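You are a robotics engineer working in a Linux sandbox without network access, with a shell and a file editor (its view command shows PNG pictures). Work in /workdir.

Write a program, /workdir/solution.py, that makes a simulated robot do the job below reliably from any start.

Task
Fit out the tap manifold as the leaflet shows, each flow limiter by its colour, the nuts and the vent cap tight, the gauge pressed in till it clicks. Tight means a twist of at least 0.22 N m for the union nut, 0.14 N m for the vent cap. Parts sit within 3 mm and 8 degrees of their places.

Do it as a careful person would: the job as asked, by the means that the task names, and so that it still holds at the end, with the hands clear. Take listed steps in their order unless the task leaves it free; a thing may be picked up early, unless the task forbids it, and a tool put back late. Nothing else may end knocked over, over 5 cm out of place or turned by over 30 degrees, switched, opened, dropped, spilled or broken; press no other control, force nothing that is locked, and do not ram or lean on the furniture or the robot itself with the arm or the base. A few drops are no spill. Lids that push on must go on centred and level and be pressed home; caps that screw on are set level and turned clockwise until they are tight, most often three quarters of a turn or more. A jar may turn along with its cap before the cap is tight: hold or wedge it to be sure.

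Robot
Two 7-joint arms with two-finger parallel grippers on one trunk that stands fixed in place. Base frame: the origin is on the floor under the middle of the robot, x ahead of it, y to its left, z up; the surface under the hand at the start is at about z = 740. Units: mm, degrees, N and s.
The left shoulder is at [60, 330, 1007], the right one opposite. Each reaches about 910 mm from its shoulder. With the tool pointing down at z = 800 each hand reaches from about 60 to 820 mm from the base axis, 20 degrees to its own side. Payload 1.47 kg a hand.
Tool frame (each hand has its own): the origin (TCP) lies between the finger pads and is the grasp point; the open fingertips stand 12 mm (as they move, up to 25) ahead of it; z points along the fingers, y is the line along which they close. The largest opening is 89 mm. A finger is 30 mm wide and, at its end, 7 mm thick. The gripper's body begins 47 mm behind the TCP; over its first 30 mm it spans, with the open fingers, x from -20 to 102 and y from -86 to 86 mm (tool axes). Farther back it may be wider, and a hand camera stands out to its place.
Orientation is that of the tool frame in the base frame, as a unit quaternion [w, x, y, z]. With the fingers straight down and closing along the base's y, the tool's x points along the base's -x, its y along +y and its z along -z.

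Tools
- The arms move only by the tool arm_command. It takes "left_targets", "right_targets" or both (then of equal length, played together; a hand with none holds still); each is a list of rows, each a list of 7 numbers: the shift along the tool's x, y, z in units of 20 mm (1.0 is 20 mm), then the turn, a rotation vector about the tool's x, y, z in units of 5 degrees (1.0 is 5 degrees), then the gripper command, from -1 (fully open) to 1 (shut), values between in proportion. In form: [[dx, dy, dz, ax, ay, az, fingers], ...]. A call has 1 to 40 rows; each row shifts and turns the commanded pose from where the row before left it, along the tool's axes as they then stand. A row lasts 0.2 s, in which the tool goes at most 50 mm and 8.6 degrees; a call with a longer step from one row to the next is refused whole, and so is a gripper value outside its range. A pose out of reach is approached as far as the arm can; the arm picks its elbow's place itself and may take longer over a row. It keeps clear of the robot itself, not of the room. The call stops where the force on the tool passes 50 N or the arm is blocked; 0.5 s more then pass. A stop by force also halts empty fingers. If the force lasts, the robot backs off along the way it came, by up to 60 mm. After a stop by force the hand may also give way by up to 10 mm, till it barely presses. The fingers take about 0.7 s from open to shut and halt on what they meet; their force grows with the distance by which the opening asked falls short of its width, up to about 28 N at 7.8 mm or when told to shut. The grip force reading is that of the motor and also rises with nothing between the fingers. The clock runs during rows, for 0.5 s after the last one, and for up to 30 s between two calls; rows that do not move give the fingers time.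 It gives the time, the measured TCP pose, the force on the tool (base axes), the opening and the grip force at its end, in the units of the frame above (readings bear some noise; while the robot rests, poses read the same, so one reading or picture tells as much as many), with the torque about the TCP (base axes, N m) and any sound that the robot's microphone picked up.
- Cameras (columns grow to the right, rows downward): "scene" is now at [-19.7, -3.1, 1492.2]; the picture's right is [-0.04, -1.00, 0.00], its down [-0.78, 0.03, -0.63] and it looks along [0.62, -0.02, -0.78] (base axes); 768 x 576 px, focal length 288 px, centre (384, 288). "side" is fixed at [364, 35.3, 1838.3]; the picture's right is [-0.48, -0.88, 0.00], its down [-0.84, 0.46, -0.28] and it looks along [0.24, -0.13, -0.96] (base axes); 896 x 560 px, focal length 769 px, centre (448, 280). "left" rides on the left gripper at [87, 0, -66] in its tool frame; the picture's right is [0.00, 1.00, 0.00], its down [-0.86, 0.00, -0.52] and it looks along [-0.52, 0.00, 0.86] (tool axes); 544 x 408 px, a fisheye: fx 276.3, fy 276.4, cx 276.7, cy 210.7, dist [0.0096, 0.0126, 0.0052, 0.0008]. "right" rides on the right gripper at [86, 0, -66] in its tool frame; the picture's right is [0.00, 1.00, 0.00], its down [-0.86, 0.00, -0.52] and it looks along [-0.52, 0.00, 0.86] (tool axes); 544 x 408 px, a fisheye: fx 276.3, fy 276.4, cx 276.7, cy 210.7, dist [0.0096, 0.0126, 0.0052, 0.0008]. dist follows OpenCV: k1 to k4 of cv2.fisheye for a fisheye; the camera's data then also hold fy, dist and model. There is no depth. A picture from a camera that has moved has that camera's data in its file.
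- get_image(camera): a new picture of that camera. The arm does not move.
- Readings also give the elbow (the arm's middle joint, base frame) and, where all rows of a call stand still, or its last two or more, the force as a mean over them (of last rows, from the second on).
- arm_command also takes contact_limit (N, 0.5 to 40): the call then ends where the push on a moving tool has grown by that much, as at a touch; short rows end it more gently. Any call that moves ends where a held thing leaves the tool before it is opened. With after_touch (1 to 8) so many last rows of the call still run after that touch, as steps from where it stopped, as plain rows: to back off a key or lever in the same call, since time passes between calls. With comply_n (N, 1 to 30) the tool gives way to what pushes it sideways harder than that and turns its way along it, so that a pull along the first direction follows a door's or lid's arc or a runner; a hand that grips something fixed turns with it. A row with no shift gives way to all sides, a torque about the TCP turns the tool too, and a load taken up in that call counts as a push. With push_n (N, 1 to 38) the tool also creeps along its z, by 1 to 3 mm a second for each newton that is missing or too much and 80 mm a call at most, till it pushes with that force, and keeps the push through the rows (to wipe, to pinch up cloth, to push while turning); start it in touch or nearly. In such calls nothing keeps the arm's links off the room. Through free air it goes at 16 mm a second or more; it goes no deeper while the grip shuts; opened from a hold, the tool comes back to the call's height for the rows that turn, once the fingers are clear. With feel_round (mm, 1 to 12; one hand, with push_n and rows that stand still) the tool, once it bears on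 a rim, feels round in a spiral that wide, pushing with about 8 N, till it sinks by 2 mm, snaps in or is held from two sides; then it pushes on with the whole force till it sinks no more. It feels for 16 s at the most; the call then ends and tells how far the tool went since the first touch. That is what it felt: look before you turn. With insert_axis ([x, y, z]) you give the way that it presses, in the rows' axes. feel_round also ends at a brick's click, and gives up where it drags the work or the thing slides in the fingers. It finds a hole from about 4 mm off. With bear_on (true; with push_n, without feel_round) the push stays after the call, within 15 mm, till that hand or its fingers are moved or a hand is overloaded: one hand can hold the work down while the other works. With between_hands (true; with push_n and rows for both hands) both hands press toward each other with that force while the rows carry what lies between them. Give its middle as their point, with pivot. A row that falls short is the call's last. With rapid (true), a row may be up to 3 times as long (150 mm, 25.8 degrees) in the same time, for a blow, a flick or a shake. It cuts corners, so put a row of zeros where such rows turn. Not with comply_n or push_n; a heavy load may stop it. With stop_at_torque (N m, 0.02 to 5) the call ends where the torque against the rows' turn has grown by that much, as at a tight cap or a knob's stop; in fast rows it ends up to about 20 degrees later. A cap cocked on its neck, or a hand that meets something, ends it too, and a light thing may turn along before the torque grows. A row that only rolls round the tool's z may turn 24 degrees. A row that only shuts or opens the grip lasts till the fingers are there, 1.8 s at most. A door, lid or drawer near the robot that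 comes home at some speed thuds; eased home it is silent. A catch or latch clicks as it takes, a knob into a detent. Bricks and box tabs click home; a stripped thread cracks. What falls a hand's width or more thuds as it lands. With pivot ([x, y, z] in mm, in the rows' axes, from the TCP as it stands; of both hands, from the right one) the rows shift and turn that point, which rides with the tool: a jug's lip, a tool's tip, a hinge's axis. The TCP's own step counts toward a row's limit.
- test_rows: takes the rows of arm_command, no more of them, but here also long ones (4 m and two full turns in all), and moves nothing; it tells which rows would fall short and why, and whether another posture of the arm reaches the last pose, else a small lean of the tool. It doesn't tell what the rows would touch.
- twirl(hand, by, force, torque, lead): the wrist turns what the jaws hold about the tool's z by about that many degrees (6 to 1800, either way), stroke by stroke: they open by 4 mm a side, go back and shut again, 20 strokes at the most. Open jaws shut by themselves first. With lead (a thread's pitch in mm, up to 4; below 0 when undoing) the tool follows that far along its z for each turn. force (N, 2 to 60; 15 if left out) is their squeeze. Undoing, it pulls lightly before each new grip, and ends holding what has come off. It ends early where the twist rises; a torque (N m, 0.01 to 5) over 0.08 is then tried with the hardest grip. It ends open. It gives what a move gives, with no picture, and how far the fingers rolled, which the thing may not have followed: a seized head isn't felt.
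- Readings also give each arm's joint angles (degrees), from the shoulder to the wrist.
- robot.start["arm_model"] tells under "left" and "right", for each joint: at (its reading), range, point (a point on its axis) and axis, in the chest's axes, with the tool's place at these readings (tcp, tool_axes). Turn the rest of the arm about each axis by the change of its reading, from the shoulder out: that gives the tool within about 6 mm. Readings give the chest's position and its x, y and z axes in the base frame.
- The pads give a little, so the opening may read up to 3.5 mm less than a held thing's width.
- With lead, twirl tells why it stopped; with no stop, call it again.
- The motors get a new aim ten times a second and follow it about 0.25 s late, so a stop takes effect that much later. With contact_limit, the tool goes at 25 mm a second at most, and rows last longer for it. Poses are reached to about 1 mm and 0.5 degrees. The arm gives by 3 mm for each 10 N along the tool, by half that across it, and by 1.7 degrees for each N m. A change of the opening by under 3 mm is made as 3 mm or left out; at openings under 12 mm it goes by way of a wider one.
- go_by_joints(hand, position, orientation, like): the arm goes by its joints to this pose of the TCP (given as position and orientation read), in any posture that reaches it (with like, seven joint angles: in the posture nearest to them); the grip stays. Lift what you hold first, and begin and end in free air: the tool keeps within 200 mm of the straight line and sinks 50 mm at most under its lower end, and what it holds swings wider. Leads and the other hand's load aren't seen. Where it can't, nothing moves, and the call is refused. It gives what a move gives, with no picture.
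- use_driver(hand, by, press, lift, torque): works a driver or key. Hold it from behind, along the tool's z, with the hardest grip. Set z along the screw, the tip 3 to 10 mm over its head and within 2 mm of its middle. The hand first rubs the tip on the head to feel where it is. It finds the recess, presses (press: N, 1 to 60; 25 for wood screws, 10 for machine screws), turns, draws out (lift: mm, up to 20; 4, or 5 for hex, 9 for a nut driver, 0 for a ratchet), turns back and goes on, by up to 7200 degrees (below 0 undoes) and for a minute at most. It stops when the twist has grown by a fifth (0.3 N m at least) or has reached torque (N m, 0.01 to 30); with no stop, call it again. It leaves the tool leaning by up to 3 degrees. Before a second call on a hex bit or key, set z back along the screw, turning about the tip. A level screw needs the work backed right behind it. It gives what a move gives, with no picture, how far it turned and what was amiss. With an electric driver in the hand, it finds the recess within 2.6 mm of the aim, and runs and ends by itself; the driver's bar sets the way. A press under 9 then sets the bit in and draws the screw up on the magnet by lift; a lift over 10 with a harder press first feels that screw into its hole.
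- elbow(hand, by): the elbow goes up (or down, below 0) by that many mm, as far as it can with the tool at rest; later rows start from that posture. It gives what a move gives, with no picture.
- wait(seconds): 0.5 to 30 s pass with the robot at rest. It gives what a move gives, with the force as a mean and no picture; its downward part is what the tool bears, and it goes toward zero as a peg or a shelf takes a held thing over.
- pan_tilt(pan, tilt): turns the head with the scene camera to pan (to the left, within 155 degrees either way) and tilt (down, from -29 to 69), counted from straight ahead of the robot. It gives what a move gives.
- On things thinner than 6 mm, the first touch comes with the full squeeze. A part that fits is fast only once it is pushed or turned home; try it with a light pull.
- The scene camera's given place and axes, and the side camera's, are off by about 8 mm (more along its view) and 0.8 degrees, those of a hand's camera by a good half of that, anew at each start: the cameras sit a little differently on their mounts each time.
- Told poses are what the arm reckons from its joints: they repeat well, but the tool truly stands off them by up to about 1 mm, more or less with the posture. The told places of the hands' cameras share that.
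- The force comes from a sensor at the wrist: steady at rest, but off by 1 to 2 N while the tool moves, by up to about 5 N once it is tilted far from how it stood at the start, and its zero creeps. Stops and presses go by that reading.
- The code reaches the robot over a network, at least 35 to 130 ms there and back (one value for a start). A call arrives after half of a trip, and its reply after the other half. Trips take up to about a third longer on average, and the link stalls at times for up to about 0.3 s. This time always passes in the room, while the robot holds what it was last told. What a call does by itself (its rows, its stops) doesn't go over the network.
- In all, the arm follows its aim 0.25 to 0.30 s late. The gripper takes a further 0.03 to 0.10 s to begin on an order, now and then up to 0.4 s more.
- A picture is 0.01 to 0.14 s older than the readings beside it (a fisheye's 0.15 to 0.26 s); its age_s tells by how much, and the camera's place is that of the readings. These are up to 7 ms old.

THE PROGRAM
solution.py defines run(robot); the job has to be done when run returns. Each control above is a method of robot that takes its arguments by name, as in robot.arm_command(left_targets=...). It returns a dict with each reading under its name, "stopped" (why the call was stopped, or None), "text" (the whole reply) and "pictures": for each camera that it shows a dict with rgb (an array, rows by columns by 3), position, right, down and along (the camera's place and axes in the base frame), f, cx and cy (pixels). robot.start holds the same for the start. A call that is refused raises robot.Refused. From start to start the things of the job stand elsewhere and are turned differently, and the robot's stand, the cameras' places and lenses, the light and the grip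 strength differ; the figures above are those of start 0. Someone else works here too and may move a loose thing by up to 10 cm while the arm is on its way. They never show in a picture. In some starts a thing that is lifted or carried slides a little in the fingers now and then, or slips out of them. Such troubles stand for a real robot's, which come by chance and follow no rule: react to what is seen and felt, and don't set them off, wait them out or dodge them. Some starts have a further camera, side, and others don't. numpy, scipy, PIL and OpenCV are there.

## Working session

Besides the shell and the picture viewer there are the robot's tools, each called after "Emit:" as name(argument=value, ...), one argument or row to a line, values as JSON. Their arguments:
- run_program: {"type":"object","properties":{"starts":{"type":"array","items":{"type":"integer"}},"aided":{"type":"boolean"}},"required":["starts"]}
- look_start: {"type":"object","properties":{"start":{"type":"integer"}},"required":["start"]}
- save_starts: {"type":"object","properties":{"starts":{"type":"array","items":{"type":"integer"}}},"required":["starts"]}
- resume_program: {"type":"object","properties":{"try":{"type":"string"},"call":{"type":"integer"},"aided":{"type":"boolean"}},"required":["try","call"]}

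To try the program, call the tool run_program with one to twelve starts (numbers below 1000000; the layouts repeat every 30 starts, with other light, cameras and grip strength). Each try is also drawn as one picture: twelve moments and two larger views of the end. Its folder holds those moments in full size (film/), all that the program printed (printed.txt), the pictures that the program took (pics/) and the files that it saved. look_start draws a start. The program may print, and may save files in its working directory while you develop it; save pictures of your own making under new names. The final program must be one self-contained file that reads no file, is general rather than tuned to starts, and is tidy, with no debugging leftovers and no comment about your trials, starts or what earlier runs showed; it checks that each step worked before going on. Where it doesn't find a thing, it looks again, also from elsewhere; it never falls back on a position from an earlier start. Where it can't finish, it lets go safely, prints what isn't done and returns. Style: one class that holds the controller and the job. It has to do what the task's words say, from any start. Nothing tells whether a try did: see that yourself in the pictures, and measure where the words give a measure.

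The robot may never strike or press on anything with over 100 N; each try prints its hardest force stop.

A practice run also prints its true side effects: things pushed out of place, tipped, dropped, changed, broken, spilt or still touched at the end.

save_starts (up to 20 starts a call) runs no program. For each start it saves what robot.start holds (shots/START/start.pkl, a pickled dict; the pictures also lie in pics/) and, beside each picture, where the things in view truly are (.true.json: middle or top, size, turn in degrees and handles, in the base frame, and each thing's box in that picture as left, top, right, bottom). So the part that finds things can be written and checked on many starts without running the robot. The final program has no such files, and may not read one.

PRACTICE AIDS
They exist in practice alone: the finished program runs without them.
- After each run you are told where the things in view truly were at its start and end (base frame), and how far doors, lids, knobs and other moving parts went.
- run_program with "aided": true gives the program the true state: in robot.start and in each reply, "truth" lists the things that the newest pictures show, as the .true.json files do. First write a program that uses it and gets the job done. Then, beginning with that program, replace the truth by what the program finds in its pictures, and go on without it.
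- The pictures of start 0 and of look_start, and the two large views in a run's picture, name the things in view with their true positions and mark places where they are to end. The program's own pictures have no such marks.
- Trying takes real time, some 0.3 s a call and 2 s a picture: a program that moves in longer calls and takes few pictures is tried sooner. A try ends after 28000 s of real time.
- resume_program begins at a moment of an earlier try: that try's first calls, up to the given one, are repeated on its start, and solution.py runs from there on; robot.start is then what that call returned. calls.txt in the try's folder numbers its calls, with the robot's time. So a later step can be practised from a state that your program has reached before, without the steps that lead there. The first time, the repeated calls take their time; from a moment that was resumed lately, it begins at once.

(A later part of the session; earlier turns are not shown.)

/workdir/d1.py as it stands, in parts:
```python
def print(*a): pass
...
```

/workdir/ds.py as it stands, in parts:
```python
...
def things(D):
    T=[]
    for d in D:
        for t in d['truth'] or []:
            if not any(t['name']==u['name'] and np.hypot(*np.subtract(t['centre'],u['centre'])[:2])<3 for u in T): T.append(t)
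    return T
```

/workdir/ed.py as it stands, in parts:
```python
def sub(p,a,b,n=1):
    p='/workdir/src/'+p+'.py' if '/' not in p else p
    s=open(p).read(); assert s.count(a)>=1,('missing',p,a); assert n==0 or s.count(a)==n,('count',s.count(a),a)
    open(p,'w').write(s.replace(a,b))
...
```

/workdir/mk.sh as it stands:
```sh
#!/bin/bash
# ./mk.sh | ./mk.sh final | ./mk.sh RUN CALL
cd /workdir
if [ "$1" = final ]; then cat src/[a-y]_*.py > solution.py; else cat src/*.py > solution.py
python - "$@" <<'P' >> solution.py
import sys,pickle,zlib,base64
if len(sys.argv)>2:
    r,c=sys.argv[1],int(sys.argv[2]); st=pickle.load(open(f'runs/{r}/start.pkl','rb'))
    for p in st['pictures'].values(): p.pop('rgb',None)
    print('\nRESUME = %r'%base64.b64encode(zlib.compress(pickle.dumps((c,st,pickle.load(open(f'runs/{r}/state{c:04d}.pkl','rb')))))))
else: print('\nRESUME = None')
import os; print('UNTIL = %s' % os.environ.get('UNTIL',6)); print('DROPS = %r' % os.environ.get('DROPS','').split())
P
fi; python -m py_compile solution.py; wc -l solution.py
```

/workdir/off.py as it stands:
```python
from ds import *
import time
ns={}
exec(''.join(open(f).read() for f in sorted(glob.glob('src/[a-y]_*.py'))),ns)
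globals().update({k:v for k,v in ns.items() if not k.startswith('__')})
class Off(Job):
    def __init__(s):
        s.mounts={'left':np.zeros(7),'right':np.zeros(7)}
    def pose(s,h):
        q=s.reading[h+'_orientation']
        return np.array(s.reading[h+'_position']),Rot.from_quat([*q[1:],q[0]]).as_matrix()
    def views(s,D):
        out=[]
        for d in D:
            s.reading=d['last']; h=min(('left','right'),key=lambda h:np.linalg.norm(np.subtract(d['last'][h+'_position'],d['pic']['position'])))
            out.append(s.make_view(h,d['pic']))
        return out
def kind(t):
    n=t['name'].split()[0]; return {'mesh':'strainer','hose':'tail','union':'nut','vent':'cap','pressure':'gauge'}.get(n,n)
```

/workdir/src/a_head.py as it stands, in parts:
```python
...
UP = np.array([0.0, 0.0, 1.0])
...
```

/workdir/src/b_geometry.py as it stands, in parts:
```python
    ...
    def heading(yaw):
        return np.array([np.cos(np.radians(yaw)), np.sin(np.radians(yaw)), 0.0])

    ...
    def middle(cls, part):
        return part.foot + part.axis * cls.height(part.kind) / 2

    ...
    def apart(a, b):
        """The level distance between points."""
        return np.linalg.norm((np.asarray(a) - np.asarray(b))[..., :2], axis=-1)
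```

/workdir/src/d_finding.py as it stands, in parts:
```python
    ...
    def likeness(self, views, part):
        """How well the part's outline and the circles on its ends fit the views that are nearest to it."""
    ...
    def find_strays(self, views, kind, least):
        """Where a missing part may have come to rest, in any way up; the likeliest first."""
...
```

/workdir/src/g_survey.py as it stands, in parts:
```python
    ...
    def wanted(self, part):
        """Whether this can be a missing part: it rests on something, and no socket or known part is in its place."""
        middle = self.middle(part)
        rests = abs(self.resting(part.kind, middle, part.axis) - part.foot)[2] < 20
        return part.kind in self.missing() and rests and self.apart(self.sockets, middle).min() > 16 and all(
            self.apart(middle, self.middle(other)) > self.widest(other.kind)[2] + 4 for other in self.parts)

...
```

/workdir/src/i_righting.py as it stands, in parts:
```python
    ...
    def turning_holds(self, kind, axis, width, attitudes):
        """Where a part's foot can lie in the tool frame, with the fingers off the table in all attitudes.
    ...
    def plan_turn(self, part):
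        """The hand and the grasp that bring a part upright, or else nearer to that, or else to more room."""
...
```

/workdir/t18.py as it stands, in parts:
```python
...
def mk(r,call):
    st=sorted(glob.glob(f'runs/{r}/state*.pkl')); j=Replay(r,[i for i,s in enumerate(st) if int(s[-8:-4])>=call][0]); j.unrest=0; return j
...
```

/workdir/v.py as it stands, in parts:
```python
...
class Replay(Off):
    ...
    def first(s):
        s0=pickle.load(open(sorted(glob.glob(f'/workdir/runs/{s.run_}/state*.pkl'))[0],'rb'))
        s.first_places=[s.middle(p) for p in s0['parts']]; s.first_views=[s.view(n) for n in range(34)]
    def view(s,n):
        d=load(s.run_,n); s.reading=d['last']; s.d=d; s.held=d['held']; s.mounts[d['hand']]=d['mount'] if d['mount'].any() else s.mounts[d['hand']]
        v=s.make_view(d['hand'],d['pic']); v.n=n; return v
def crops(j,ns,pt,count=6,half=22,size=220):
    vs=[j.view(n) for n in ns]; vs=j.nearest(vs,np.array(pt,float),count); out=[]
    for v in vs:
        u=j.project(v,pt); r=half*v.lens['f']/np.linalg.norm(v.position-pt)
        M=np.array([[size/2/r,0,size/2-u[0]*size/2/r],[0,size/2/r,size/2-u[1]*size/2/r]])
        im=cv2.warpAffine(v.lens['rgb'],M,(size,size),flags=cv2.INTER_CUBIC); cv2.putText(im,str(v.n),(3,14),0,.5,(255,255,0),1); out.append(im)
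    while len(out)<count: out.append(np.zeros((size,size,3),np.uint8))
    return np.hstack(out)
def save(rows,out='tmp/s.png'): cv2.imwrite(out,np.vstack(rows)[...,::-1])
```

```bash
cd /workdir && cat src/b_geometry.py src/c_pictures.py; cat t30.py; cat t18.py; cat ed.py
```

```text
    # ---------------------------------------------------------------- geometry

    @staticmethod
    def heading(yaw):
        return np.array([np.cos(np.radians(yaw)), np.sin(np.radians(yaw)), 0.0])

    @classmethod
    def direction(cls, azimuth, elevation):
        return cls.heading(azimuth) * np.cos(np.radians(elevation)) + UP * np.sin(np.radians(elevation))

    @staticmethod
    def azimuth(vector):
        return np.degrees(np.arctan2(vector[1], vector[0]))

    @staticmethod
    def about_vertical(angle):
        return Rotation.from_euler('z', angle, degrees=True).as_matrix()

    @classmethod
    def attitude(cls, yaw, tilt):
        """Tool axes with the fingers leaning out along yaw by tilt, and the camera on the far side."""
        c, s = np.cos(np.radians(tilt)), np.sin(np.radians(tilt))
        return cls.about_vertical(yaw) @ np.array([[c, 0, s], [0, -1, 0], [s, 0, -c]])

    @staticmethod
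    def frame(axis):
        """Axes whose z is this axis, with a level y."""
        side = np.cross(UP, axis) + [0, 1e-9, 0]
        side /= np.linalg.norm(side)
        return np.stack([np.cross(side, axis), side, axis], 1)

    @staticmethod
    def height(kind):
        return KINDS[kind].body[-1][1]

    @staticmethod
    def widest(kind):
        return max(KINDS[kind].body, key=lambda cylinder: cylinder[2])

    @staticmethod
    def foot_height(kind, axis):
        """How high a part's foot is over its lowest point when its axis points that way."""
        return max(radius * np.hypot(*axis[:2]) - end * axis[2] for *ends, radius in KINDS[kind].body for end in ends)

    def resting(self, kind, place, axis):
        """The foot of a part that rests on the table, or on the manifold, with its middle over the place."""
        floor = TABLE + (BODY_HEIGHT if self.on_manifold(place, 20) else PLATE_HEIGHT * self.on_manifold(place, 42))
        return np.append((place - axis * self.height(kind) / 2)[:2], floor + self.foot_height(kind, axis))

    @classmethod
    def middle(cls, part):
        return part.foot + part.axis * cls.height(part.kind) / 2

    @staticmethod
    def fingertip(opening):
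        """How far the fingertips stand ahead of the TCP: they swing on 55 mm links."""
        return np.sqrt(55 ** 2 - (opening / 2 - 9) ** 2) - 30

    @classmethod
    def gripper_boxes(cls, opening):
        """Fingers, palm, camera, wrist and its motor as boxes (low corner, high corner) in the tool frame."""
        tip, half = cls.fingertip(opening), opening / 2
        finger = [(half, half + 7.5, 12, 0), (half, half + 14, 45, 12),
                  (half - 8, half + 30, 58, 45), (half - 8, half + 50, 100, 58)]
        boxes = [[(-15, low, tip - back), (15, high, tip - front)]
                 for inner, outer, back, front in finger for low, high in ((inner, outer), (-outer, -inner))]
        boxes += [[(-24, -55, -155), (30, 55, -47)], [(30, -22, -100), (112, 22, -56)],
                  [(-44, -44, -260), (44, 44, -150)], [(-112, -60, -290), (0, 60, -212)]]
        return np.array(boxes, float)

    @staticmethod
    def circle(radius, count=16):
        angles = np.linspace(0, 2 * np.pi, count, endpoint=False)
        return radius * np.stack([np.cos(angles), np.sin(angles), np.zeros(count)], -1)

    @staticmethod
    def grid(centre, half, step):
        """A level square of points round the centre; rows run along x, columns along y."""
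        offsets = np.arange(-round(half / step), round(half / step) + 1) * step
        x, y = np.meshgrid(offsets, offsets, indexing='ij')
        return np.asarray(centre, float) + np.stack([x, y, 0 * x], -1)

    @staticmethod
    def area_grid(height, step):
        x, y = np.meshgrid(np.arange(*AREA[0], step), np.arange(*AREA[1], step), indexing='ij')
        return np.stack([x, y, np.full(x.shape, height)], -1).astype(float)

    @staticmethod
    def apart(a, b):
        """The level distance between points."""
        return np.linalg.norm((np.asarray(a) - np.asarray(b))[..., :2], axis=-1)

    # ---------------------------------------------------------------- pictures

    def make_view(self, hand, picture):
        """A picture with its brightness and its colour relative to the table's, less what the hand hides."""
        axes = np.stack([picture['right'], picture['down'], picture['along']], 1)
        view = SimpleNamespace(hand=hand, lens=picture, told=(np.array(picture['position'], float), axes), hue=None)
        self.place_camera(view, self.mounts[hand])
        logs = np.log(cv2.GaussianBlur(picture['rgb'].astype(np.float32), (0, 0), 0.7) + 6)
        hidden = np.zeros(logs.shape[:2], np.uint8)
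        position, attitude = self.pose(hand)
        fill = np.array(list(itertools.product(np.linspace(0, 1, 5), repeat=3)))
        for low, high in self.gripper_boxes(self.reading[hand + '_opening'])[:-3]:
            points = position + (low + fill * (high - low)) @ attitude.T
            points = points[(points - view.position) @ view.axes[:, 2] > 10]
            cv2.fillConvexPoly(hidden, cv2.convexHull(self.project(view, points).astype(np.int32)), 1)
        rows, columns = np.indices(hidden.shape)
        in_lens = np.hypot(columns - picture['cx'], rows - picture['cy']) < 1.05 * picture['f']
        view.clear = (in_lens & (cv2.dilate(hidden, np.ones((9, 9), np.uint8)) == 0)).astype(np.uint8)
        colour = np.dstack([logs[..., 0] - logs[..., 1], logs[..., 2] - logs[..., 1], logs.mean(-1)])
        pixels = colour[::4, ::4][view.clear[::4, ::4] > 0]
        greenish = (pixels[:, 0] + pixels[:, 1] < -0.15) & (abs(pixels[:, 0] - pixels[:, 1]) < 0.45)
        colour -= np.median(pixels[greenish] if greenish.any() else pixels, 0)
        view.light = np.ascontiguousarray(colour[..., 2])
        view.chroma = colour[..., :2].astype(np.float16)
        return view

    @staticmethod
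    def place_camera(view, mount):
        """Corrects the told place of the camera by the shift, turn and zoom of its mount."""
        position, axes = view.told
        view.position = position + axes @ mount[:3]
        view.axes = axes @ cv2.Rodrigues(np.radians(mount[3:6]))[0]
        view.zoom = 1 + mount[6] / 100

    @staticmethod
    def project(view, points):
        x, y, z = np.moveaxis((np.asarray(points, float) - view.position) @ view.axes, -1, 0)
        off = np.maximum(np.hypot(x, y), 1e-9)
        angle = np.arctan2(off, z)
        scale = view.zoom * angle * np.polyval([*view.lens['dist'][::-1], 1], angle ** 2) / off
        return np.stack([view.lens['cx'] + view.lens['f'] * x * scale,
                         view.lens['cy'] + view.lens['fy'] * y * scale], -1)

    @staticmethod
    def unproject(view, pixel, height):
        """The point at this height that the pixel shows."""
        x = (pixel[0] - view.lens['cx']) / view.lens['f'] / view.zoom
        y = (pixel[1] - view.lens['cy']) / view.lens['fy'] / view.zoom
        angle = bent = max(np.hypot(x, y), 1e-9)
        for _ in range(6):
            angle = bent / np.polyval([*view.lens['dist'][::-1], 1], angle ** 2)
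        ray = view.axes @ [x * np.sin(angle) / bent, y * np.sin(angle) / bent, np.cos(angle)]
        return view.position + ray * (height - view.position[2]) / min(ray[2], -1e-3)

    def sample(self, view, points, *layers):
        """Each layer's values at a two-dimensional array of points."""
        pixels = self.project(view, points).astype(np.float32)
        return [cv2.remap(layer, pixels, None, cv2.INTER_LINEAR) for layer in layers]

    @staticmethod
    def hue(view, name):
        """How far each pixel is of this hue, from 0 to 1; 'any' is all that differs from the table."""
        if view.hue != name:
            red, blue = np.moveaxis(view.chroma, -1, 0).astype(np.float32)
            strength, direction = np.hypot(red, blue), np.degrees(np.arctan2(blue, red))

            def share(hue):
                middle, spread, full = HUES[hue]
                off = abs((direction - middle + 180) % 360 - 180) / spread
                return np.clip((strength / full - 0.3) / 0.7, 0, 1) * np.clip(2.5 - 2 * off, 0, 1)

            if name == 'any':
                layer = np.maximum((strength - 0.07) / 0.08, (view.light - 0.3) / 0.2)
            elif name == 'grey and brass':
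                layer = np.maximum(np.minimum(share('steel'), (0.65 - strength) / 0.15), share('brass'))
            elif name == 'white':
                layer = np.minimum(share('steel'), view.light / 0.2 + 0.25)
            else:
                layer = share(name)
            view.hue, view.layer = name, np.clip(layer, 0, 1).astype(np.float32)
        return view.layer

    def match_outline(self, view, layer, body, foot, axes=np.eye(3), slack=6.0):
        """Fits the outline of a turned body to a layer; gives the score and the foot, or None if out of view."""
        middle = foot + axes[:, 2] * body[-1][1] / 2
        scale = view.lens['f'] / np.linalg.norm(middle - view.position)
        hulls = [self.project(view, foot + np.vstack([self.circle(radius) + z * UP for z in ends]) @ axes.T)
                 for *ends, radius in body]
        band, reach = int(np.ceil(4 * scale)), int(np.ceil(slack * scale))
        low = np.floor(np.vstack(hulls).min(0)).astype(int) - band - 1
        high = np.ceil(np.vstack(hulls).max(0)).astype(int) + band + 2
        if min(low - reach) < 0 or (high + reach > layer.shape[::-1]).any():
            return None
        inside = np.zeros((high - low)[::-1], np.uint8)
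        for hull in hulls:
            cv2.fillConvexPoly(inside, cv2.convexHull(((hull - low) * 16).astype(np.int32)), 1, shift=4)
        if view.clear[low[1]:high[1], low[0]:high[0]][inside > 0].mean() < 0.9:
            return None
        outside = cv2.dilate(inside, cv2.getStructuringElement(cv2.MORPH_ELLIPSE, (2 * band + 1,) * 2)) - inside
        weights = (inside / inside.sum() - outside / outside.sum()).astype(np.float32)
        window = np.s_[low[1] - reach:high[1] + reach, low[0] - reach:high[0] + reach]
        _, score, _, best = cv2.minMaxLoc(cv2.matchTemplate(layer[window] * view.clear[window], weights, cv2.TM_CCORR))
        found = self.unproject(view, self.project(view, middle) + best - reach, middle[2])
        return score, foot + found - middle

    def match_circles(self, view, centre, marks, slack=3.0, layer=None, axes=np.eye(3)):
        """Fits concentric edges round the axes' z near the centre; gives the score (1 at best) and their centre."""
        step = 0.25
        size = max(radius for radius, _ in marks) + 2
        points = centre + self.grid((0, 0, 0), size + slack, step) @ axes.T
        patch, = self.sample(view, points, view.light if layer is None else layer)
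        slopes = [ndimage.gaussian_filter(patch, 0.4 / step, order=order) / step for order in ((1, 0), (0, 1))]
        steepness = np.hypot(np.hypot(*slopes), 0.12)
        offsets = self.grid((0, 0, 0), size, step)
        distance = np.maximum(self.apart(offsets, (0, 0, 0)), step)
        rings = [(np.exp(-((distance - radius) / 0.6) ** 2), sign) for radius, sign in marks]
        weights = sum(sign * ring / ring.sum() for ring, sign in rings) / len(marks)
        scores = sum(cv2.matchTemplate(slope / steepness, (weights * offsets[..., axis] / distance).astype(np.float32),
                                       cv2.TM_CCORR) for axis, slope in enumerate(slopes))
        peak = np.maximum(scores - scores.max() + 0.1 * abs(scores.max()) + 1e-6, 0)
        labels, _ = ndimage.label(peak)
        middle = np.array(ndimage.center_of_mass(peak, labels, labels.flat[scores.argmax()]))
        return float(scores.max()), centre + axes[:, :2] @ (middle - (len(scores) - 1) / 2) * step

from t18 import *
j=mk('050_start155',128); j.first(); views=[j.view(n) for n in range(37,61)]
for p in filter(j.wanted,j.find_strays(views,'strainer',-1)): print(j.middle(p),p.axis,round(p.score,2))
j=mk('050_start153',728); p=min(j.parts,key=lambda p:j.apart(p.foot,(717,38,0))); cloud=j.obstacles(but=p); print(j.sockets[:,:2])
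for name,G in (('turn',j.ways_to_turn(p,90)),('pinch',j.ways_to_pinch(p))):
  for g in G:
    room=j.clearance(cloud,g.position,g.attitude,g.width+10)
    if room>0.5 and abs(j.azimuth(g.attitude[:,0]))<95:
        for h in SIDES:
            q=j.posture(h,g.position,g.attitude); q2=j.posture(h,np.append(g.position[:2],900),g.attitude)
            if q is not None: print(name,h,'yaw %d'%j.azimuth(g.attitude[:,0]),'tilt',g.tilt,g.position,g.way,'room %.1f'%room,q[3].round(),None if q2 is None else q2[3].round(),'%.1f %.1f'%(j.awkwardness(h,cloud,g.position,g.attitude,g.width+10,g.way),j.awkwardness(h,cloud,g.position,g.attitude,g.width+10)))
print(j.plan_push(p))
from v import *
np.set_printoptions(suppress=True,precision=2,linewidth=200)
def mk(r,call):
    st=sorted(glob.glob(f'runs/{r}/state*.pkl')); j=Replay(r,[i for i,s in enumerate(st) if int(s[-8:-4])>=call][0]); j.unrest=0; return j
if __name__=='__main__':
    j=mk('025_start23',1144); p=j.parts[0]; print(p)
    t=time.time(); print(j.plan_push(p),time.time()-t)
def sub(p,a,b,n=1):
    p='/workdir/src/'+p+'.py' if '/' not in p else p
    s=open(p).read(); assert s.count(a)>=1,('missing',p,a); assert n==0 or s.count(a)==n,('count',s.count(a),a)
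    open(p,'w').write(s.replace(a,b))
def cut(p,a,b,new):
    p='/workdir/src/'+p+'.py'; s=open(p).read(); i=s.index(a); k=s.index(b,i) if b else len(s); open(p,'w').write(s[:i]+new+s[k:])
```

```bash
cd /workdir && python - <<'P'
from ed import sub
sub('i_righting',"""                for cover, foot, side in self.turning_holds(part.kind, axis, width, attitudes):
                    yield SimpleNamespace(
                        kind=part.kind, foot=foot, axis=axis, width=width, slack=0, tilt=end, attitude=attitude,
                        position=part.foot - attitude @ foot, way=UP - side * self.heading(yaw),
                        cost=6 - cover + ((wanted - end) / 12) ** 2 + 3 * abs(side))
""","""                for cover, foot, side in self.turning_holds(part.kind, axis, width, attitudes):
                    for slant in {side, 0}:
                        yield SimpleNamespace(
                            kind=part.kind, foot=foot, axis=axis, width=width, slack=0, tilt=end, attitude=attitude,
                            position=part.foot - attitude @ foot, way=UP - slant * self.heading(yaw),
                            cost=6 - cover + ((wanted - end) / 12) ** 2 + 3 * abs(side))
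""")
P
cat > t30.py <<'P'
from t18 import *
j=mk('050_start153',728); p=min(j.parts,key=lambda p:j.apart(p.foot,(717,38,0)))
t=time.time(); print(j.plan_turn(p), time.time()-t)
P
./mk.sh >/dev/null; python t30.py; cat v.py; cat src/z_dev.py | head -160
```

```text
('left', namespace(kind='tail', foot=array([-17.56,  -0.  ,  38.93]), axis=array([ 0.17,  0.  , -0.98]), width=12, slack=0, tilt=np.float64(10.0), attitude=array([[ 0.98,  0.  ,  0.17],
       [ 0.  , -1.  ,  0.  ],
       [ 0.17,  0.  , -0.98]]), position=array([727.6 ,  38.84, 788.39]), way=array([0., 0., 1.]), cost=np.float64(6.153052278650138))) 2.923410654067993
import pickle,sys,cv2,numpy as np
from off import *
def load(run,n):
    return pickle.load(open(f'/workdir/runs/{run}/v{n:03d}.pkl','rb'))
def sheet(run,ns,out='tmp/s.png',crop=None,scale=2,cols=4,gamma=1):
    ims=[]
    for n in ns:
        im=load(run,n)['pic']['rgb']
        if crop: im=im[crop[1]:crop[3],crop[0]:crop[2]]
        im=(255*(im/255.)**gamma).astype(np.uint8)
        im=cv2.resize(im,None,fx=scale,fy=scale,interpolation=cv2.INTER_CUBIC)
        cv2.putText(im,str(n),(5,20),0,0.7,(255,255,0),2); ims.append(im)
    while len(ims)%cols: ims.append(0*ims[0])
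    cv2.imwrite(out,np.vstack([np.hstack(ims[i:i+cols]) for i in range(0,len(ims),cols)])[...,::-1])
class Replay(Off):
    def __init__(s,run,state=None):
        s.run_=run; st=sorted(glob.glob(f'/workdir/runs/{run}/state*.pkl'))
        vars(s).update(pickle.load(open(st[state or 0],'rb')))
        s.robot=SimpleNamespace(start=pickle.load(open(f'/workdir/runs/{run}/start.pkl','rb')))
        s.phantoms=getattr(s,'phantoms',[]); s.placed=getattr(s,'placed',None); s.misses=getattr(s,'misses',[]); s.random=np.random.default_rng(0)
    def first(s):
        s0=pickle.load(open(sorted(glob.glob(f'/workdir/runs/{s.run_}/state*.pkl'))[0],'rb'))
        s.first_places=[s.middle(p) for p in s0['parts']]; s.first_views=[s.view(n) for n in range(34)]
    def view(s,n):
        d=load(s.run_,n); s.reading=d['last']; s.d=d; s.held=d['held']; s.mounts[d['hand']]=d['mount'] if d['mount'].any() else s.mounts[d['hand']]
        v=s.make_view(d['hand'],d['pic']); v.n=n; return v
def crops(j,ns,pt,count=6,half=22,size=220):
    vs=[j.view(n) for n in ns]; vs=j.nearest(vs,np.array(pt,float),count); out=[]
    for v in vs:
        u=j.project(v,pt); r=half*v.lens['f']/np.linalg.norm(v.position-pt)
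        M=np.array([[size/2/r,0,size/2-u[0]*size/2/r],[0,size/2/r,size/2-u[1]*size/2/r]])
        im=cv2.warpAffine(v.lens['rgb'],M,(size,size),flags=cv2.INTER_CUBIC); cv2.putText(im,str(v.n),(3,14),0,.5,(255,255,0),1); out.append(im)
    while len(out)<count: out.append(np.zeros((size,size,3),np.uint8))
    return np.hstack(out)
def save(rows,out='tmp/s.png'): cv2.imwrite(out,np.vstack(rows)[...,::-1])


import pickle, functools, traceback
np.set_printoptions(suppress=True, precision=2, linewidth=250)
VERBOSE = False
LOG = open('log.txt', 'w', buffering=1)
class Count: drop = None; dropped = []; calls = 0; pics = 0; depth = 0
def fmt(v):
    if isinstance(v, np.ndarray): return 'R' if v.shape == (3, 3) else str(v.round(1)).replace('\n', '') if v.size < 20 else 'A'
    if isinstance(v, (float, np.floating)): return '%.2f' % v
    if isinstance(v, SimpleNamespace): return 'v%d' % v.n if hasattr(v, 'lens') else '{' + ' '.join(k + '=' + fmt(x) for k, x in vars(v).items()) + '}'
    if isinstance(v, (list, tuple)): return '(' + ' '.join(map(fmt, v)) + ')' if len(v) < 8 else 'L%d' % len(v)
    return str(v)
def log(*a): LOG.write('#%d ' % Count.calls + '  ' * Count.depth + ' '.join(map(fmt, a)) + '\n')
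def state(j, h):
    r = j.reading
    return 'e%s F%s T%s op%s %s%s' % ((j.pose(h)[0] - j.aim[h][0]).round(1), r[h + '_contact_force'], r[h + '_wrist_torque'], r[h + '_opening'], 'STOP' + r['stopped'].split('):')[-1][:70] if r['stopped'] else '', [l for l in r['text'].splitlines() if l.startswith('heard')] or '')
def wrap(name, mode):
    f = getattr(Job, name)
    @functools.wraps(f)
    def g(self, *a, **k):
        if mode == 'in': log(name, *a); Count.depth += 1
        try: out = f(self, *a, **k)
        except Setback as e:
            if mode == 'in': log('SETBACK', name, e)
            raise
        finally:
            if mode == 'in': Count.depth -= 1
        if mode == 'out': log(name, *a, '->', out)
        if mode == 'arm':
            h = a[0] if isinstance(a[0], str) else self.held.hand
            if (name != 'move' or not (out or k) or np.linalg.norm(self.force(h)) > 2.5) and (name != 'fingers' or a[1] == 0 or self.held is not None or np.linalg.norm(self.force(h)) > 2.5 or VERBOSE): log(name, *a, '->', out, self.pose(h)[0], state(self, h))
        return out
    setattr(Job, name, g)
for n in 'install secure make_room pick relay set_down aim_at enter screw_tight start_thread search get_clear press_home release overview unwind read_leaflet turn_over grip examine'.split():
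    if hasattr(Job, n): wrap(n, 'in')
for n in 'plan_carry plan_strokes plan_turn plan_push match_top sits confirm find_manifold find_leaflet leaflet_tints find_strays'.split(): wrap(n, 'out')
for n in 'lead swing move fingers nudge'.split(): wrap(n, 'arm')
_see = Job.see
def see(self, hand):
    v = _see(self, hand); v.n = Count.pics
    pickle.dump({'pic': v.lens, 'last': {k: x for k, x in self.reading.items() if k not in ('pictures', 'truth')}, 'hand': hand, 'mount': self.mounts[hand], 'truth': self.robot.truth, 'held': self.held}, open('v%03d.pkl' % v.n, 'wb'))
    Count.pics += 1
    if self.held is not None and self.robot.truth:
        c = v.tool[0] + v.tool[1] @ (self.held.foot + self.held.axis * KINDS[self.held.kind].body[-1][1] / 2)
        t = min(self.robot.truth, key=lambda t: np.linalg.norm(c - t['centre']))
        if np.linalg.norm(c - t['centre']) < 25: log('TRUEHELD', v, t['name'], (t['centre'] - c) @ v.tool[1], 'tilt', t.get('tilt'))
    return v
Job.see = see
_mc = Job.match_circles
def mc(self, view, centre, marks, *a, **k):
    out = _mc(self, view, centre, marks, *a, **k)
    if self.held is not None and marks != KINDS[self.held.kind].marks: log('circles', view, centre, '->', out[0], out[1] - centre)
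    return out
Job.match_circles = mc
_cal = Job.calibrate
def cal(self, hand, views):
    _cal(self, hand, views); log('calibrate', hand, str(self.mounts[hand]), self.own_sockets[hand][[0, 5]])
Job.calibrate = cal
def dump(self): pickle.dump({k: v if k != 'first_views' else [x.n for x in v] for k, v in vars(self).items() if k not in ('robot', 'reading')}, open('state%04d.pkl' % Count.calls, 'wb'))
def stock(self): log('stock', len(self.scenery), 'missing', self.missing(), ' '.join('%s%s%.2f' % (p.kind[:3], p.foot[:2].round(1), getattr(p, 'score', 1)) for p in self.parts))
_gb = Job.get_bearings
def gb(self): _gb(self); stock(self); dump(self)
Job.get_bearings = gb
_se = Job.search
def se(self, *a): dump(self); _se(self, *a); stock(self)
Job.search = se
_to = Job.turn_over
def to(self, part): dump(self); _to(self, part)
Job.turn_over = to
_ex = Job.examine
def ex(self, part):
    n = Count.pics; _ex(self, part); mid = self.middle(part)
    T = [t for t in self.robot.truth or [] if self.apart(t['centre'], mid) < 12]
    log('EXAMINED', part.kind, 'v%d-%d' % (n, Count.pics - 1), any(p is part for p in self.parts), mid, 'az %d el %d' % (self.azimuth(part.axis), np.degrees(np.arcsin(part.axis[2]))), *[(t['name'][:6], (mid - t['centre']), 'tilt', t['tilt']) for t in T])
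Job.examine = ex
_inst = Job.install
def inst(self, *a):
    dump(self)
    return _inst(self, *a)
Job.install = inst
_enter = Job.enter
def enter(self, target, yaw, *a):
    c = Count.calls; out = _enter(self, target, yaw, *a); log('ENTERED', self.held.hand, self.held.kind, (out - target) @ self.about_vertical(yaw), 'calls', Count.calls - c, 'drift', self.drift[self.held.hand]); return out
Job.enter = enter
_tw = Job.tighten
for n in ('tighten',): wrap(n, 'out')
_ov = Job.overview
def ov(self):
    seen = {}
    _s = Job.see
    def s2(self, hand):
        v = _s(self, hand)
        for t in self.robot.truth or []:
            if t.get('tilt', 0) > 5 or 742 < t['foot_top_z'][0] < 790: seen[t['name'] + str(t['centre'])] = t
        return v
    Job.see = s2
    try: return _ov(self)
    finally:
        Job.see = _s
        for t in seen.values(): log('ODD', t)
Job.overview = ov
_aim = Job.aim_at
def aim(self, *a):
    k = self.held.kind; k = 'limiter' if k in COLOURS else k
    if k in DROPS and k not in Count.dropped:
        Count.dropped.append(k); Count.drop = int(np.random.default_rng(int(abs(self.pose(self.held.hand)[0][1]) * 10)).integers(3, 22)); Count.width = self.held.width
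    return _aim(self, *a)
_lead = Job.lead
def ld(self, *a, **k):
    Count.drop = None
    return _lead(self, *a, **k)
Job.lead = ld
_gc = Job.get_clear
def gc(self, *a):
    Count.drop = None
    return _gc(self, *a)
Job.get_clear = gc
Job.aim_at = aim
class Proxy:
    def __init__(s, r): s.r = r; s.start = r.start; s.Refused = r.Refused; s.truth = None
    def __getattr__(s, n):
        f = getattr(s.r, n)
        def g(**k):
            if n == 'arm_command' and Count.drop is not None:
                rows = k.get('left_targets') or k['right_targets']
                if Count.drop < len(rows):
                    rows += [[0, 0, 0, 0, 0, 0, 1] for _ in range(Count.drop + 5 - len(rows))]
                    for row in rows[Count.drop:Count.drop + 2]: row[6] = 1 - 2 * (Count.width + 7) / 89
                    del rows[40:]; Count.drop = None; log('FORCED DROP')
                else: Count.drop -= len(rows) + 2; Count.drop = max(Count.drop, 0)
            Count.calls += 1; out = f(**k)
            if 'truth' in out: s.truth = out['truth']
            return out
        return g
def run(robot):
    proxy = Proxy(robot)
    try:
        if RESUME:
            import base64, zlib
            Count.calls, start, st = pickle.loads(zlib.decompress(base64.b64decode(RESUME)))
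            now = dict(robot.start); proxy.start = start
            job = Job(proxy); vars(job).update(st); job.first_views = []
            if 'left_position' in now: job.reading = now
            else: job.rest()
            if job.aim is None: job.rest(); job.aim = {h: job.pose(h) for h in SIDES}; job.opening = {h: job.reading[h + '_opening'] for h in SIDES}
            pickle.dump(start, open('start.pkl', 'wb'))
            _st = Job.steps; Job.steps = lambda s: _st(s)[:max(0, len(_st(s)) - 6 + UNTIL)]; job.fit_out()
            job.finish()
        else:
            pickle.dump(dict(robot.start), open('start.pkl', 'wb'))
            Job(proxy).run()
    except Exception:
        log(traceback.format_exc()); raise
```

```bash
cd /workdir && UNTIL=3 ./mk.sh 050_start153 728; ls runs | tail -12
```

```text
1793 solution.py
048_start125
048_start126
048_start127
049_start121
050_start153
050_start154
050_start155
050_start88
050_start89
050_start90
050_start91
050_start92
```

Emit:
resume_program(
  try="050_start153",
  call=728,
  aided=true,
)

```text
start 153: the program ran to its end; ended at 1118 s after 103 calls; force stops 0; side effects: none; picture: runs/051_start153/film.png
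truly, at the start (base frame, mm): mesh strainer middle [596.0, 316.0, 750.0], turned 48.0 degrees; green flow limiter middle [451.0, -175.0, 748.0], turned -18.0 degrees; hose tail middle [598.0, 102.0, 760.0], turned 151.0 degrees; mesh strainer middle [600.0, -29.0, 750.0], turned -47.0 degrees; orange flow limiter middle [635.0, -292.0, 748.0], turned -6.0 degrees; hose tail middle [455.0, 8.0, 760.0], turned 22.0 degrees; mesh strainer middle [510.0, 120.0, 750.0], turned -136.0 degrees; blue flow limiter middle [510.0, -223.0, 748.0], turned -13.0 degrees; hose tail middle [768.0, 48.0, 760.0], turned -74.0 degrees; mesh strainer middle [597.0, -120.0, 750.0], turned -157.0 degrees; green flow limiter middle [587.0, -310.0, 748.0], turned 94.0 degrees; hose tail middle [764.0, -141.0, 760.0], turned 76.0 degrees; union nut middle [531.0, -130.0, 752.0], turned -58.0 degrees; union nut middle [585.0, -199.0, 752.0], turned -111.0 degrees; union nut middle [681.0, -299.0, 752.0], turned -88.0 degrees; union nut middle [738.0, -444.0, 752.0], turned -105.0 degrees
truly, at the end (base frame, mm): mesh strainer middle [686.0, 59.0, 801.0], turned 55.0 degrees; green flow limiter middle [685.0, 59.0, 819.0], turned 11.0 degrees; hose tail middle [685.0, 59.0, 838.0], turned 143.0 degrees; mesh strainer middle [686.0, -72.0, 801.0], turned 126.0 degrees; orange flow limiter middle [686.0, -7.0, 819.0], turned 111.0 degrees; hose tail middle [685.0, -7.0, 838.0], turned 32.0 degrees; mesh strainer middle [686.0, -7.0, 801.0], turned -154.0 degrees; blue flow limiter middle [686.0, -72.0, 819.0], turned -5.0 degrees; hose tail middle [686.0, -72.0, 838.0], turned -131.0 degrees; mesh strainer middle [686.0, -139.0, 801.0], turned -164.0 degrees; green flow limiter middle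 [686.0, -138.0, 819.0], turned 109.0 degrees; hose tail middle [686.0, -138.0, 838.0], turned 64.0 degrees; union nut middle [531.0, -130.0, 752.0], turned -58.0 degrees; union nut middle [585.0, -199.0, 752.0], turned -111.0 degrees; union nut middle [681.0, -299.0, 752.0], turned -88.0 degrees; union nut middle [738.0, -444.0, 752.0], turned -105.0 degrees
The manifold is fitted out.
```

```bash
cd /workdir && UNTIL=1 ./mk.sh 050_start155 128
```

```text
1793 solution.py
```

Emit:
resume_program(
  try="050_start155",
  call=128,
  aided=true,
)

```text
start 155: the program ran to its end; ended at 4943 s after 3412 calls; force stops 0; side effects: none; picture: runs/052_start155/film.png
truly, at the start (base frame, mm): mesh strainer middle [608.0, 170.0, 750.0], turned 126.0 degrees; green flow limiter middle [503.0, -1.0, 748.0], turned 23.0 degrees; hose tail middle [469.0, 377.0, 760.0], turned -112.0 degrees; mesh strainer middle [438.0, 137.0, 750.0], turned -91.0 degrees; orange flow limiter middle [614.0, -320.0, 748.0], turned -144.0 degrees; hose tail middle [536.0, 354.0, 760.0], turned -65.0 degrees; mesh strainer middle [759.0, 170.0, 750.0], turned -139.0 degrees; blue flow limiter middle [515.0, -67.0, 748.0], turned -68.0 degrees; hose tail middle [617.0, 372.0, 760.0], turned 26.0 degrees; mesh strainer middle [793.0, 247.0, 750.0], turned 28.0 degrees; green flow limiter middle [534.0, -254.0, 748.0], turned 24.0 degrees; hose tail middle [519.0, 129.0, 760.0], turned 151.0 degrees; union nut middle [582.0, 51.0, 752.0], turned 148.0 degrees; union nut middle [585.0, -47.0, 752.0], turned 24.0 degrees; union nut middle [648.0, -191.0, 752.0], turned -68.0 degrees; union nut middle [677.0, -330.0, 752.0], turned 26.0 degrees
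truly, at the end (base frame, mm): mesh strainer middle [686.0, 93.0, 801.0], turned 89.0 degrees; green flow limiter middle [503.0, -1.0, 748.0], turned 23.0 degrees; hose tail middle [469.0, 377.0, 760.0], turned -112.0 degrees; mesh strainer middle [686.0, -39.0, 801.0], turned -127.0 degrees; orange flow limiter middle [614.0, -320.0, 748.0], turned -144.0 degrees; hose tail middle [536.0, 354.0, 760.0], turned -65.0 degrees; mesh strainer middle [685.0, 27.0, 801.0], turned -172.0 degrees; blue flow limiter middle [515.0, -67.0, 748.0], turned -68.0 degrees; hose tail middle [617.0, 372.0, 760.0], turned 26.0 degrees; mesh strainer middle [689.0, 202.0, 800.0], turned 29.0 degrees; green flow limiter middle [534.0, -254.0, 748.0], turned 24.0 degrees; hose tail middle [519.0, 129.0, 760.0], turned 151.0 degrees; union nut middle [582.0, 51.0, 752.0], turned 148.0 degrees; union nut middle [410.0, -30.0, 752.0], turned 26.0 degrees; union nut middle [648.0, -191.0, 752.0], turned -68.0 degrees; union nut middle [677.0, -330.0, 752.0], turned 26.0 degrees
Setback: the fingers did not get hold of the strainer
Setback: the fingers did not get hold of the strainer
Setback: no hand gets at the strainer
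Setback: the fingers did not get hold of the strainer
Setback: no hand gets at the strainer
Setback: the fingers did not get hold of the strainer
Setback: the fingers did not get hold of the strainer
Setback: the fingers did not get hold of the strainer
Setback: the fingers did not get hold of the strainer
Setback: the fingers did not get hold of the strainer
Setback: the fingers did not get hold of the strainer
Setback: the fingers did not get hold of the strainer
Setback: the fingers did not get hold of the strainer
Setback: the fingers did not get hold of the strainer
Setback: the fingers did not get hold of the strainer
Setback: the fingers did not get hold of the strainer
Setback: the fingers did not get hold of the strainer
Setback: no hand gets at the strainer
Setback: no hand gets at the strainer
Setback: the fingers did not get hold of the strainer
Not done: strainer at tap 1
```

```bash
cd /workdir; grep -n "EXAMINED\|find_strays\|SETBACK\|ODD" runs/052_start155/log.txt | cut -c1-230 | head -40
```

```text
3:#202   find_strays L24 strainer 0.18 -> L42
6:#221   EXAMINED strainer v24-27 True [654.8 -33.5 755. ] az 70 el 0
13:#230     SETBACK grip the fingers did not get hold of the strainer
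14:#230   SETBACK turn_over the fingers did not get hold of the strainer
18:#309   find_strays L24 strainer 0.18 -> L19
20:#324   EXAMINED strainer v52-55 True [654.2 -35.4 755. ] az -109 el 0
27:#333     SETBACK grip the fingers did not get hold of the strainer
28:#333   SETBACK turn_over the fingers did not get hold of the strainer
32:#411   find_strays L24 strainer 0.18 -> L15
34:#426   EXAMINED strainer v80-83 True [654.4 -35.4 755. ] az -50 el 0
44:#452     EXAMINED strainer v84-87 True [656.   25.4 750. ] az -180 el -90
49:#452     SETBACK make_room no hand gets at the strainer
50:#452   SETBACK turn_over no hand gets at the strainer
54:#529   find_strays L24 strainer 0.18 -> L17
57:#548   EXAMINED strainer v112-115 True [654.8 -34.9 755. ] az 59 el 0
63:#557     SETBACK grip the fingers did not get hold of the strainer
64:#557   SETBACK turn_over the fingers did not get hold of the strainer
69:#638   find_strays L24 strainer 0.18 -> L17
72:#656   EXAMINED strainer v140-143 True [654.5 -35.4 755. ] az 70 el 0
81:#680     EXAMINED strainer v144-147 True [655.8  34.2 748. ] az -80 el 0
86:#680     SETBACK make_room no hand gets at the strainer
87:#680   SETBACK turn_over no hand gets at the strainer
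92:#759   find_strays L24 strainer 0.18 -> L15
95:#778   EXAMINED strainer v172-175 True [656.2 -33.8 755. ] az 90 el 0
101:#786     SETBACK grip the fingers did not get hold of the strainer
102:#786   SETBACK turn_over the fingers did not get hold of the strainer
106:#865   find_strays L24 strainer 0.18 -> L16
108:#878   EXAMINED strainer v200-203 True [654.5 -33.4 755. ] az -69 el 0
115:#886     SETBACK grip the fingers did not get hold of the strainer
116:#886   SETBACK turn_over the fingers did not get hold of the strainer
120:#965   find_strays L24 strainer 0.18 -> L16
122:#969   EXAMINED strainer v228-228 False [652.4 -47.1 757. ] az 0 el 90
124:#984   EXAMINED strainer v229-232 True [654.2 168.7 755. ] az 40 el 0
130:#991     SETBACK grip the fingers did not get hold of the strainer
131:#991   SETBACK turn_over the fingers did not get hold of the strainer
135:#1069   find_strays L24 strainer 0.18 -> L16
137:#1083   EXAMINED strainer v257-260 True [653.6 -39.2 757. ] az -180 el -90
155:#1118         EXAMINED nut v263-266 True [411.2 -30.4 752.5] az 0 el 90 (union  [ 1.2 -0.4  0.5] tilt 0)
160:#1127     SETBACK grip the fingers did not get hold of the strainer
161:#1127   SETBACK turn_over the fingers did not get hold of the strainer
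```

```bash
cd /workdir && grep -n "EXAMINED" runs/052_start155/log.txt | cut -c1-150 | awk 'NR>12' | head -50; grep -n "EXAMINED\|find_strays\|SETBACK\|ODD\|FORCED" runs/050_start155/log.txt | cut -c1-200 | head -20
```

```text
155:#1118         EXAMINED nut v263-266 True [411.2 -30.4 752.5] az 0 el 90 (union  [ 1.2 -0.4  0.5] tilt 0)
169:#1227   EXAMINED strainer v291-294 True [656.2 -33.7 755. ] az 90 el 0
204:#1436   EXAMINED strainer v347-350 True [654.2 -35.1 755. ] az 70 el 0
220:#1547   EXAMINED strainer v375-378 True [654.3 -35.7 755. ] az 70 el 0
273:#1828   EXAMINED strainer v459-459 False [900. 295. 748.] az 59 el 0
280:#1922   EXAMINED strainer v484-487 True [654.6  99.9 755. ] az -69 el 0
294:#2025   EXAMINED strainer v512-515 True [654.2 -35.  755. ] az 70 el 0
308:#2120   EXAMINED strainer v540-540 False [898.7 298.8 748. ] az 100 el 0
314:#2200   EXAMINED strainer v565-565 False [854.7 343.7 748. ] az 90 el 0
316:#2217   EXAMINED strainer v566-569 True [654.7  93.6 757. ] az 0 el 90
336:#2319   EXAMINED strainer v594-597 True [653.9 -39.7 757. ] az -180 el -90
351:#2427   EXAMINED strainer v622-625 True [653.6 -34.8 755. ] az 80 el 0
369:#2604   EXAMINED strainer v674-677 True [654.4 -35.1 755. ] az 70 el 0
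377:#2615     EXAMINED strainer v678-678 False [ 645.  -114.5  748. ] az 110 el 0
386:#2769   EXAMINED strainer v727-727 False [861.4 324.3 748. ] az 110 el 0
388:#2772   EXAMINED strainer v728-728 False [857.3 344.7 748. ] az 140 el 0
390:#2775   EXAMINED strainer v729-729 False [861.8 322.7 750. ] az 0 el 90
392:#2780   EXAMINED strainer v730-730 False [678.2 511.7 750. ] az 0 el 90
394:#2783   EXAMINED strainer v731-731 False [746.8 508.8 748. ] az 90 el 0
401:#2863   EXAMINED strainer v756-756 False [877.3 360.9 748. ] az 110 el 0
403:#2868   EXAMINED strainer v757-757 False [556.4 560.3 748. ] az 0 el 0
405:#2873   EXAMINED strainer v758-758 False [866.5 323.6 750. ] az 0 el 90
407:#2878   EXAMINED strainer v759-759 False [564.8 540.3 748. ] az 10 el 0
409:#2881   EXAMINED strainer v760-760 False [747.  508.7 748. ] az 90 el 0
415:#2969   EXAMINED strainer v785-788 True [653.8 -40.2 757. ] az -180 el -90
424:#2994     EXAMINED strainer v789-792 True [655.   27.5 750. ] az -180 el -90
438:#3079   EXAMINED strainer v817-817 False [860.1 322.  750. ] az 0 el 90
440:#3082   EXAMINED strainer v818-818 False [860.4 324.4 748. ] az 70 el 0
447:#3175   EXAMINED strainer v843-846 True [654.4 -35.  755. ] az 70 el 0
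457:#3200     EXAMINED strainer v847-850 True [656.4  27.2 750. ] az -180 el -90
473:#3357   EXAMINED strainer v899-899 False [857.5 360.2 748. ] az 100 el 0
475:#3360   EXAMINED strainer v900-900 False [859.2 323.3 750. ] az 0 el 90
483:#3453   EXAMINED strainer v925-928 True [653.7 -34.9 755. ] az 80 el 0
21:#124     FORCED DROP
22:#125     SETBACK aim_at the strainer slipped in the fingers
23:#125   SETBACK install the strainer slipped in the fingers
27:#202   find_strays L24 strainer 0.18 -> L14
29:#207   EXAMINED strainer v61-61 False [899.7 297.1 748. ] az 119 el 0
49:#305   find_strays L24 strainer 0.18 -> L15
51:#310   EXAMINED strainer v90-90 False [571.4 548.1 748. ] az 80 el 0
71:#406   find_strays L24 strainer 0.18 -> L10
91:#501   find_strays L24 strainer 0.18 -> L9
93:#506   EXAMINED strainer v147-147 False [905.7 303.6 748. ] az 119 el 0
97:#581   find_strays L24 strainer 0.12 -> L13
99:#586   EXAMINED strainer v172-172 False [911.4 310.9 748. ] az 59 el 0
101:#591   EXAMINED strainer v173-173 False [563.4 559.7 748. ] az 0 el 0
103:#611   EXAMINED strainer v174-177 True [655.1  93.5 757. ] az -180 el -90
110:#621     SETBACK grip the fingers did not get hold of the strainer
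111:#621   SETBACK turn_over the fingers did not get hold of the strainer
115:#701   find_strays L24 strainer 0.18 -> L8
119:#775   find_strays L24 strainer 0.12 -> L9
121:#793   EXAMINED strainer v226-229 True [653.6 166.3 755. ] az 40 el 0
127:#800     SETBACK grip the fingers did not get hold of the strainer
```

```bash
cd /workdir && python - <<'P'
from ed import sub
sub('d_finding',"""        Far from where any part stood it counts for less: the things there are someone else's.\"\"\"
        distance = min((self.apart(place, self.middle(part)) for place in self.first_places), default=0)
        before = self.likeness(self.first_views, part) if distance > 30 else 0
        return self.likeness(views, part) - before - np.clip((distance - 150) / 1000, 0, 0.12)
""","""        It counts for less after a letdown there, and far from where any part stood, among someone else's things.\"\"\"
        distance = min((self.apart(place, self.middle(part)) for place in self.first_places), default=0)
        before = self.likeness(self.first_views, part) if distance > 30 else 0
        letdowns = sum(self.apart(place, self.middle(part)) < 20 for place in self.letdowns)
        return self.likeness(views, part) - before - np.clip((distance - 150) / 1000, 0, 0.12) - 0.1 * letdowns
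""")
sub('d_finding',"""        found = [part for part in found if part.score > 0.25
                 and all(self.apart(place, self.middle(part)) > 8 for place in self.phantoms)]
""","""        found = [part for part in found if part.score > 0.25]
""")
sub('a_head','self.phantoms','self.letdowns')
sub('h_handling','self.phantoms','self.letdowns',2)
sub('i_righting',"""        if score < 0.4 or not self.wanted(part):
            return
""","""        if score < 0.4 or not self.wanted(part):
            return self.letdowns.append(place)
""")
P
sed -i "s/s.phantoms=getattr(s,'phantoms',\[\])/s.letdowns=getattr(s,'letdowns',[])/" v.py
cat > t30.py <<'P'
from t18 import *
j=mk('050_start155',128); j.first(); views=[j.view(n) for n in range(37,61)]
for p in filter(j.wanted,j.find_strays(views,'strainer',-1)): print(j.middle(p),p.axis,round(p.score,2))
save([crops(j,range(37,61),(689,202,800),half=30),crops(j,range(0,34),(689,202,800),half=30)])
P
./mk.sh >/dev/null; python t30.py; grep -n phantom src/*.py
```

```text
[915.34 303.61 750.  ] [0. 0. 1.] 0.27
[693.77 198.15 798.  ] [0.87 0.5  0.  ] 0.23
[652.39 151.17 755.  ] [0. 1. 0.] 0.14
[566.97 561.19 748.  ] [-0.5   0.87  0.  ] 0.12
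[567.69 561.31 748.  ] [-0.5   0.87  0.  ] 0.1
[653.01 256.32 757.  ] [0. 0. 1.] 0.07
[713.27 257.93 757.  ] [0. 0. 1.] 0.06
[915.72 306.69 750.  ] [0. 0. 1.] 0.05
[654.42 -30.11 755.  ] [0. 1. 0.] 0.04
[672.38 467.58 748.  ] [1. 0. 0.] 0.02
[651.75  16.18 755.  ] [0. 1. 0.] 0.01
[651.91 100.3  757.  ] [0. 0. 1.] 0.01
[652.16  83.08 755.  ] [0. 1. 0.] 0.0
[653.57  31.66 755.  ] [-0. -1.  0.] 0.0
[712.16 324.77 750.  ] [0. 0. 1.] 0.0
[711.2  353.16 750.  ] [0. 0. 1.] 0.0
[681.03 324.87 750.  ] [0. 0. 1.] 0.0
[680.98 352.14 750.  ] [0. 0. 1.] 0.0
[710.55 159.91 757.  ] [0. 0. 1.] 0.0
[713.49 207.93 757.  ] [0. 0. 1.] -0.0
[676.78 468.16 750.  ] [0. 0. 1.] -0.01
[654.51 101.64 755.  ] [0. 1. 0.] -0.02
[641.65 467.84 748.  ] [1. 0. 0.] -0.02
[722.83 253.25 755.  ] [ 0.5  -0.87  0.  ] -0.02
[653.2   35.56 757.  ] [0. 0. 1.] -0.03
[652.88 -46.84 755.  ] [0. 1. 0.] -0.06
[ 718.36 -131.8   757.  ] [0. 0. 1.] -0.06
[572.17 557.59 750.  ] [0. 0. 1.] -0.06
[653.61 -53.35 757.  ] [0. 0. 1.] -0.06
[ 340.14 -549.51  748.  ] [1. 0. 0.] -0.07
[653.42  11.67 757.  ] [0. 0. 1.] -0.07
[ 345.85 -548.2   750.  ] [0. 0. 1.] -0.08
[ 650.25 -129.63  757.  ] [0. 0. 1.] -0.08
[651.87 -30.86 757.  ] [0. 0. 1.] -0.08
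[636.84 467.8  750.  ] [0. 0. 1.] -0.08
[733.25 553.91 750.  ] [0. 0. 1.] -0.09
[654.98 163.28 755.  ] [-0.5   0.87  0.  ] -0.13
[748.91 504.75 750.  ] [0. 0. 1.] -0.14
[652.71 168.93 757.  ] [0. 0. 1.] -0.15
[745.49 550.24 748.  ] [-1.  0.  0.] -0.15
[549.41 554.92 750.  ] [0. 0. 1.] -0.19
```

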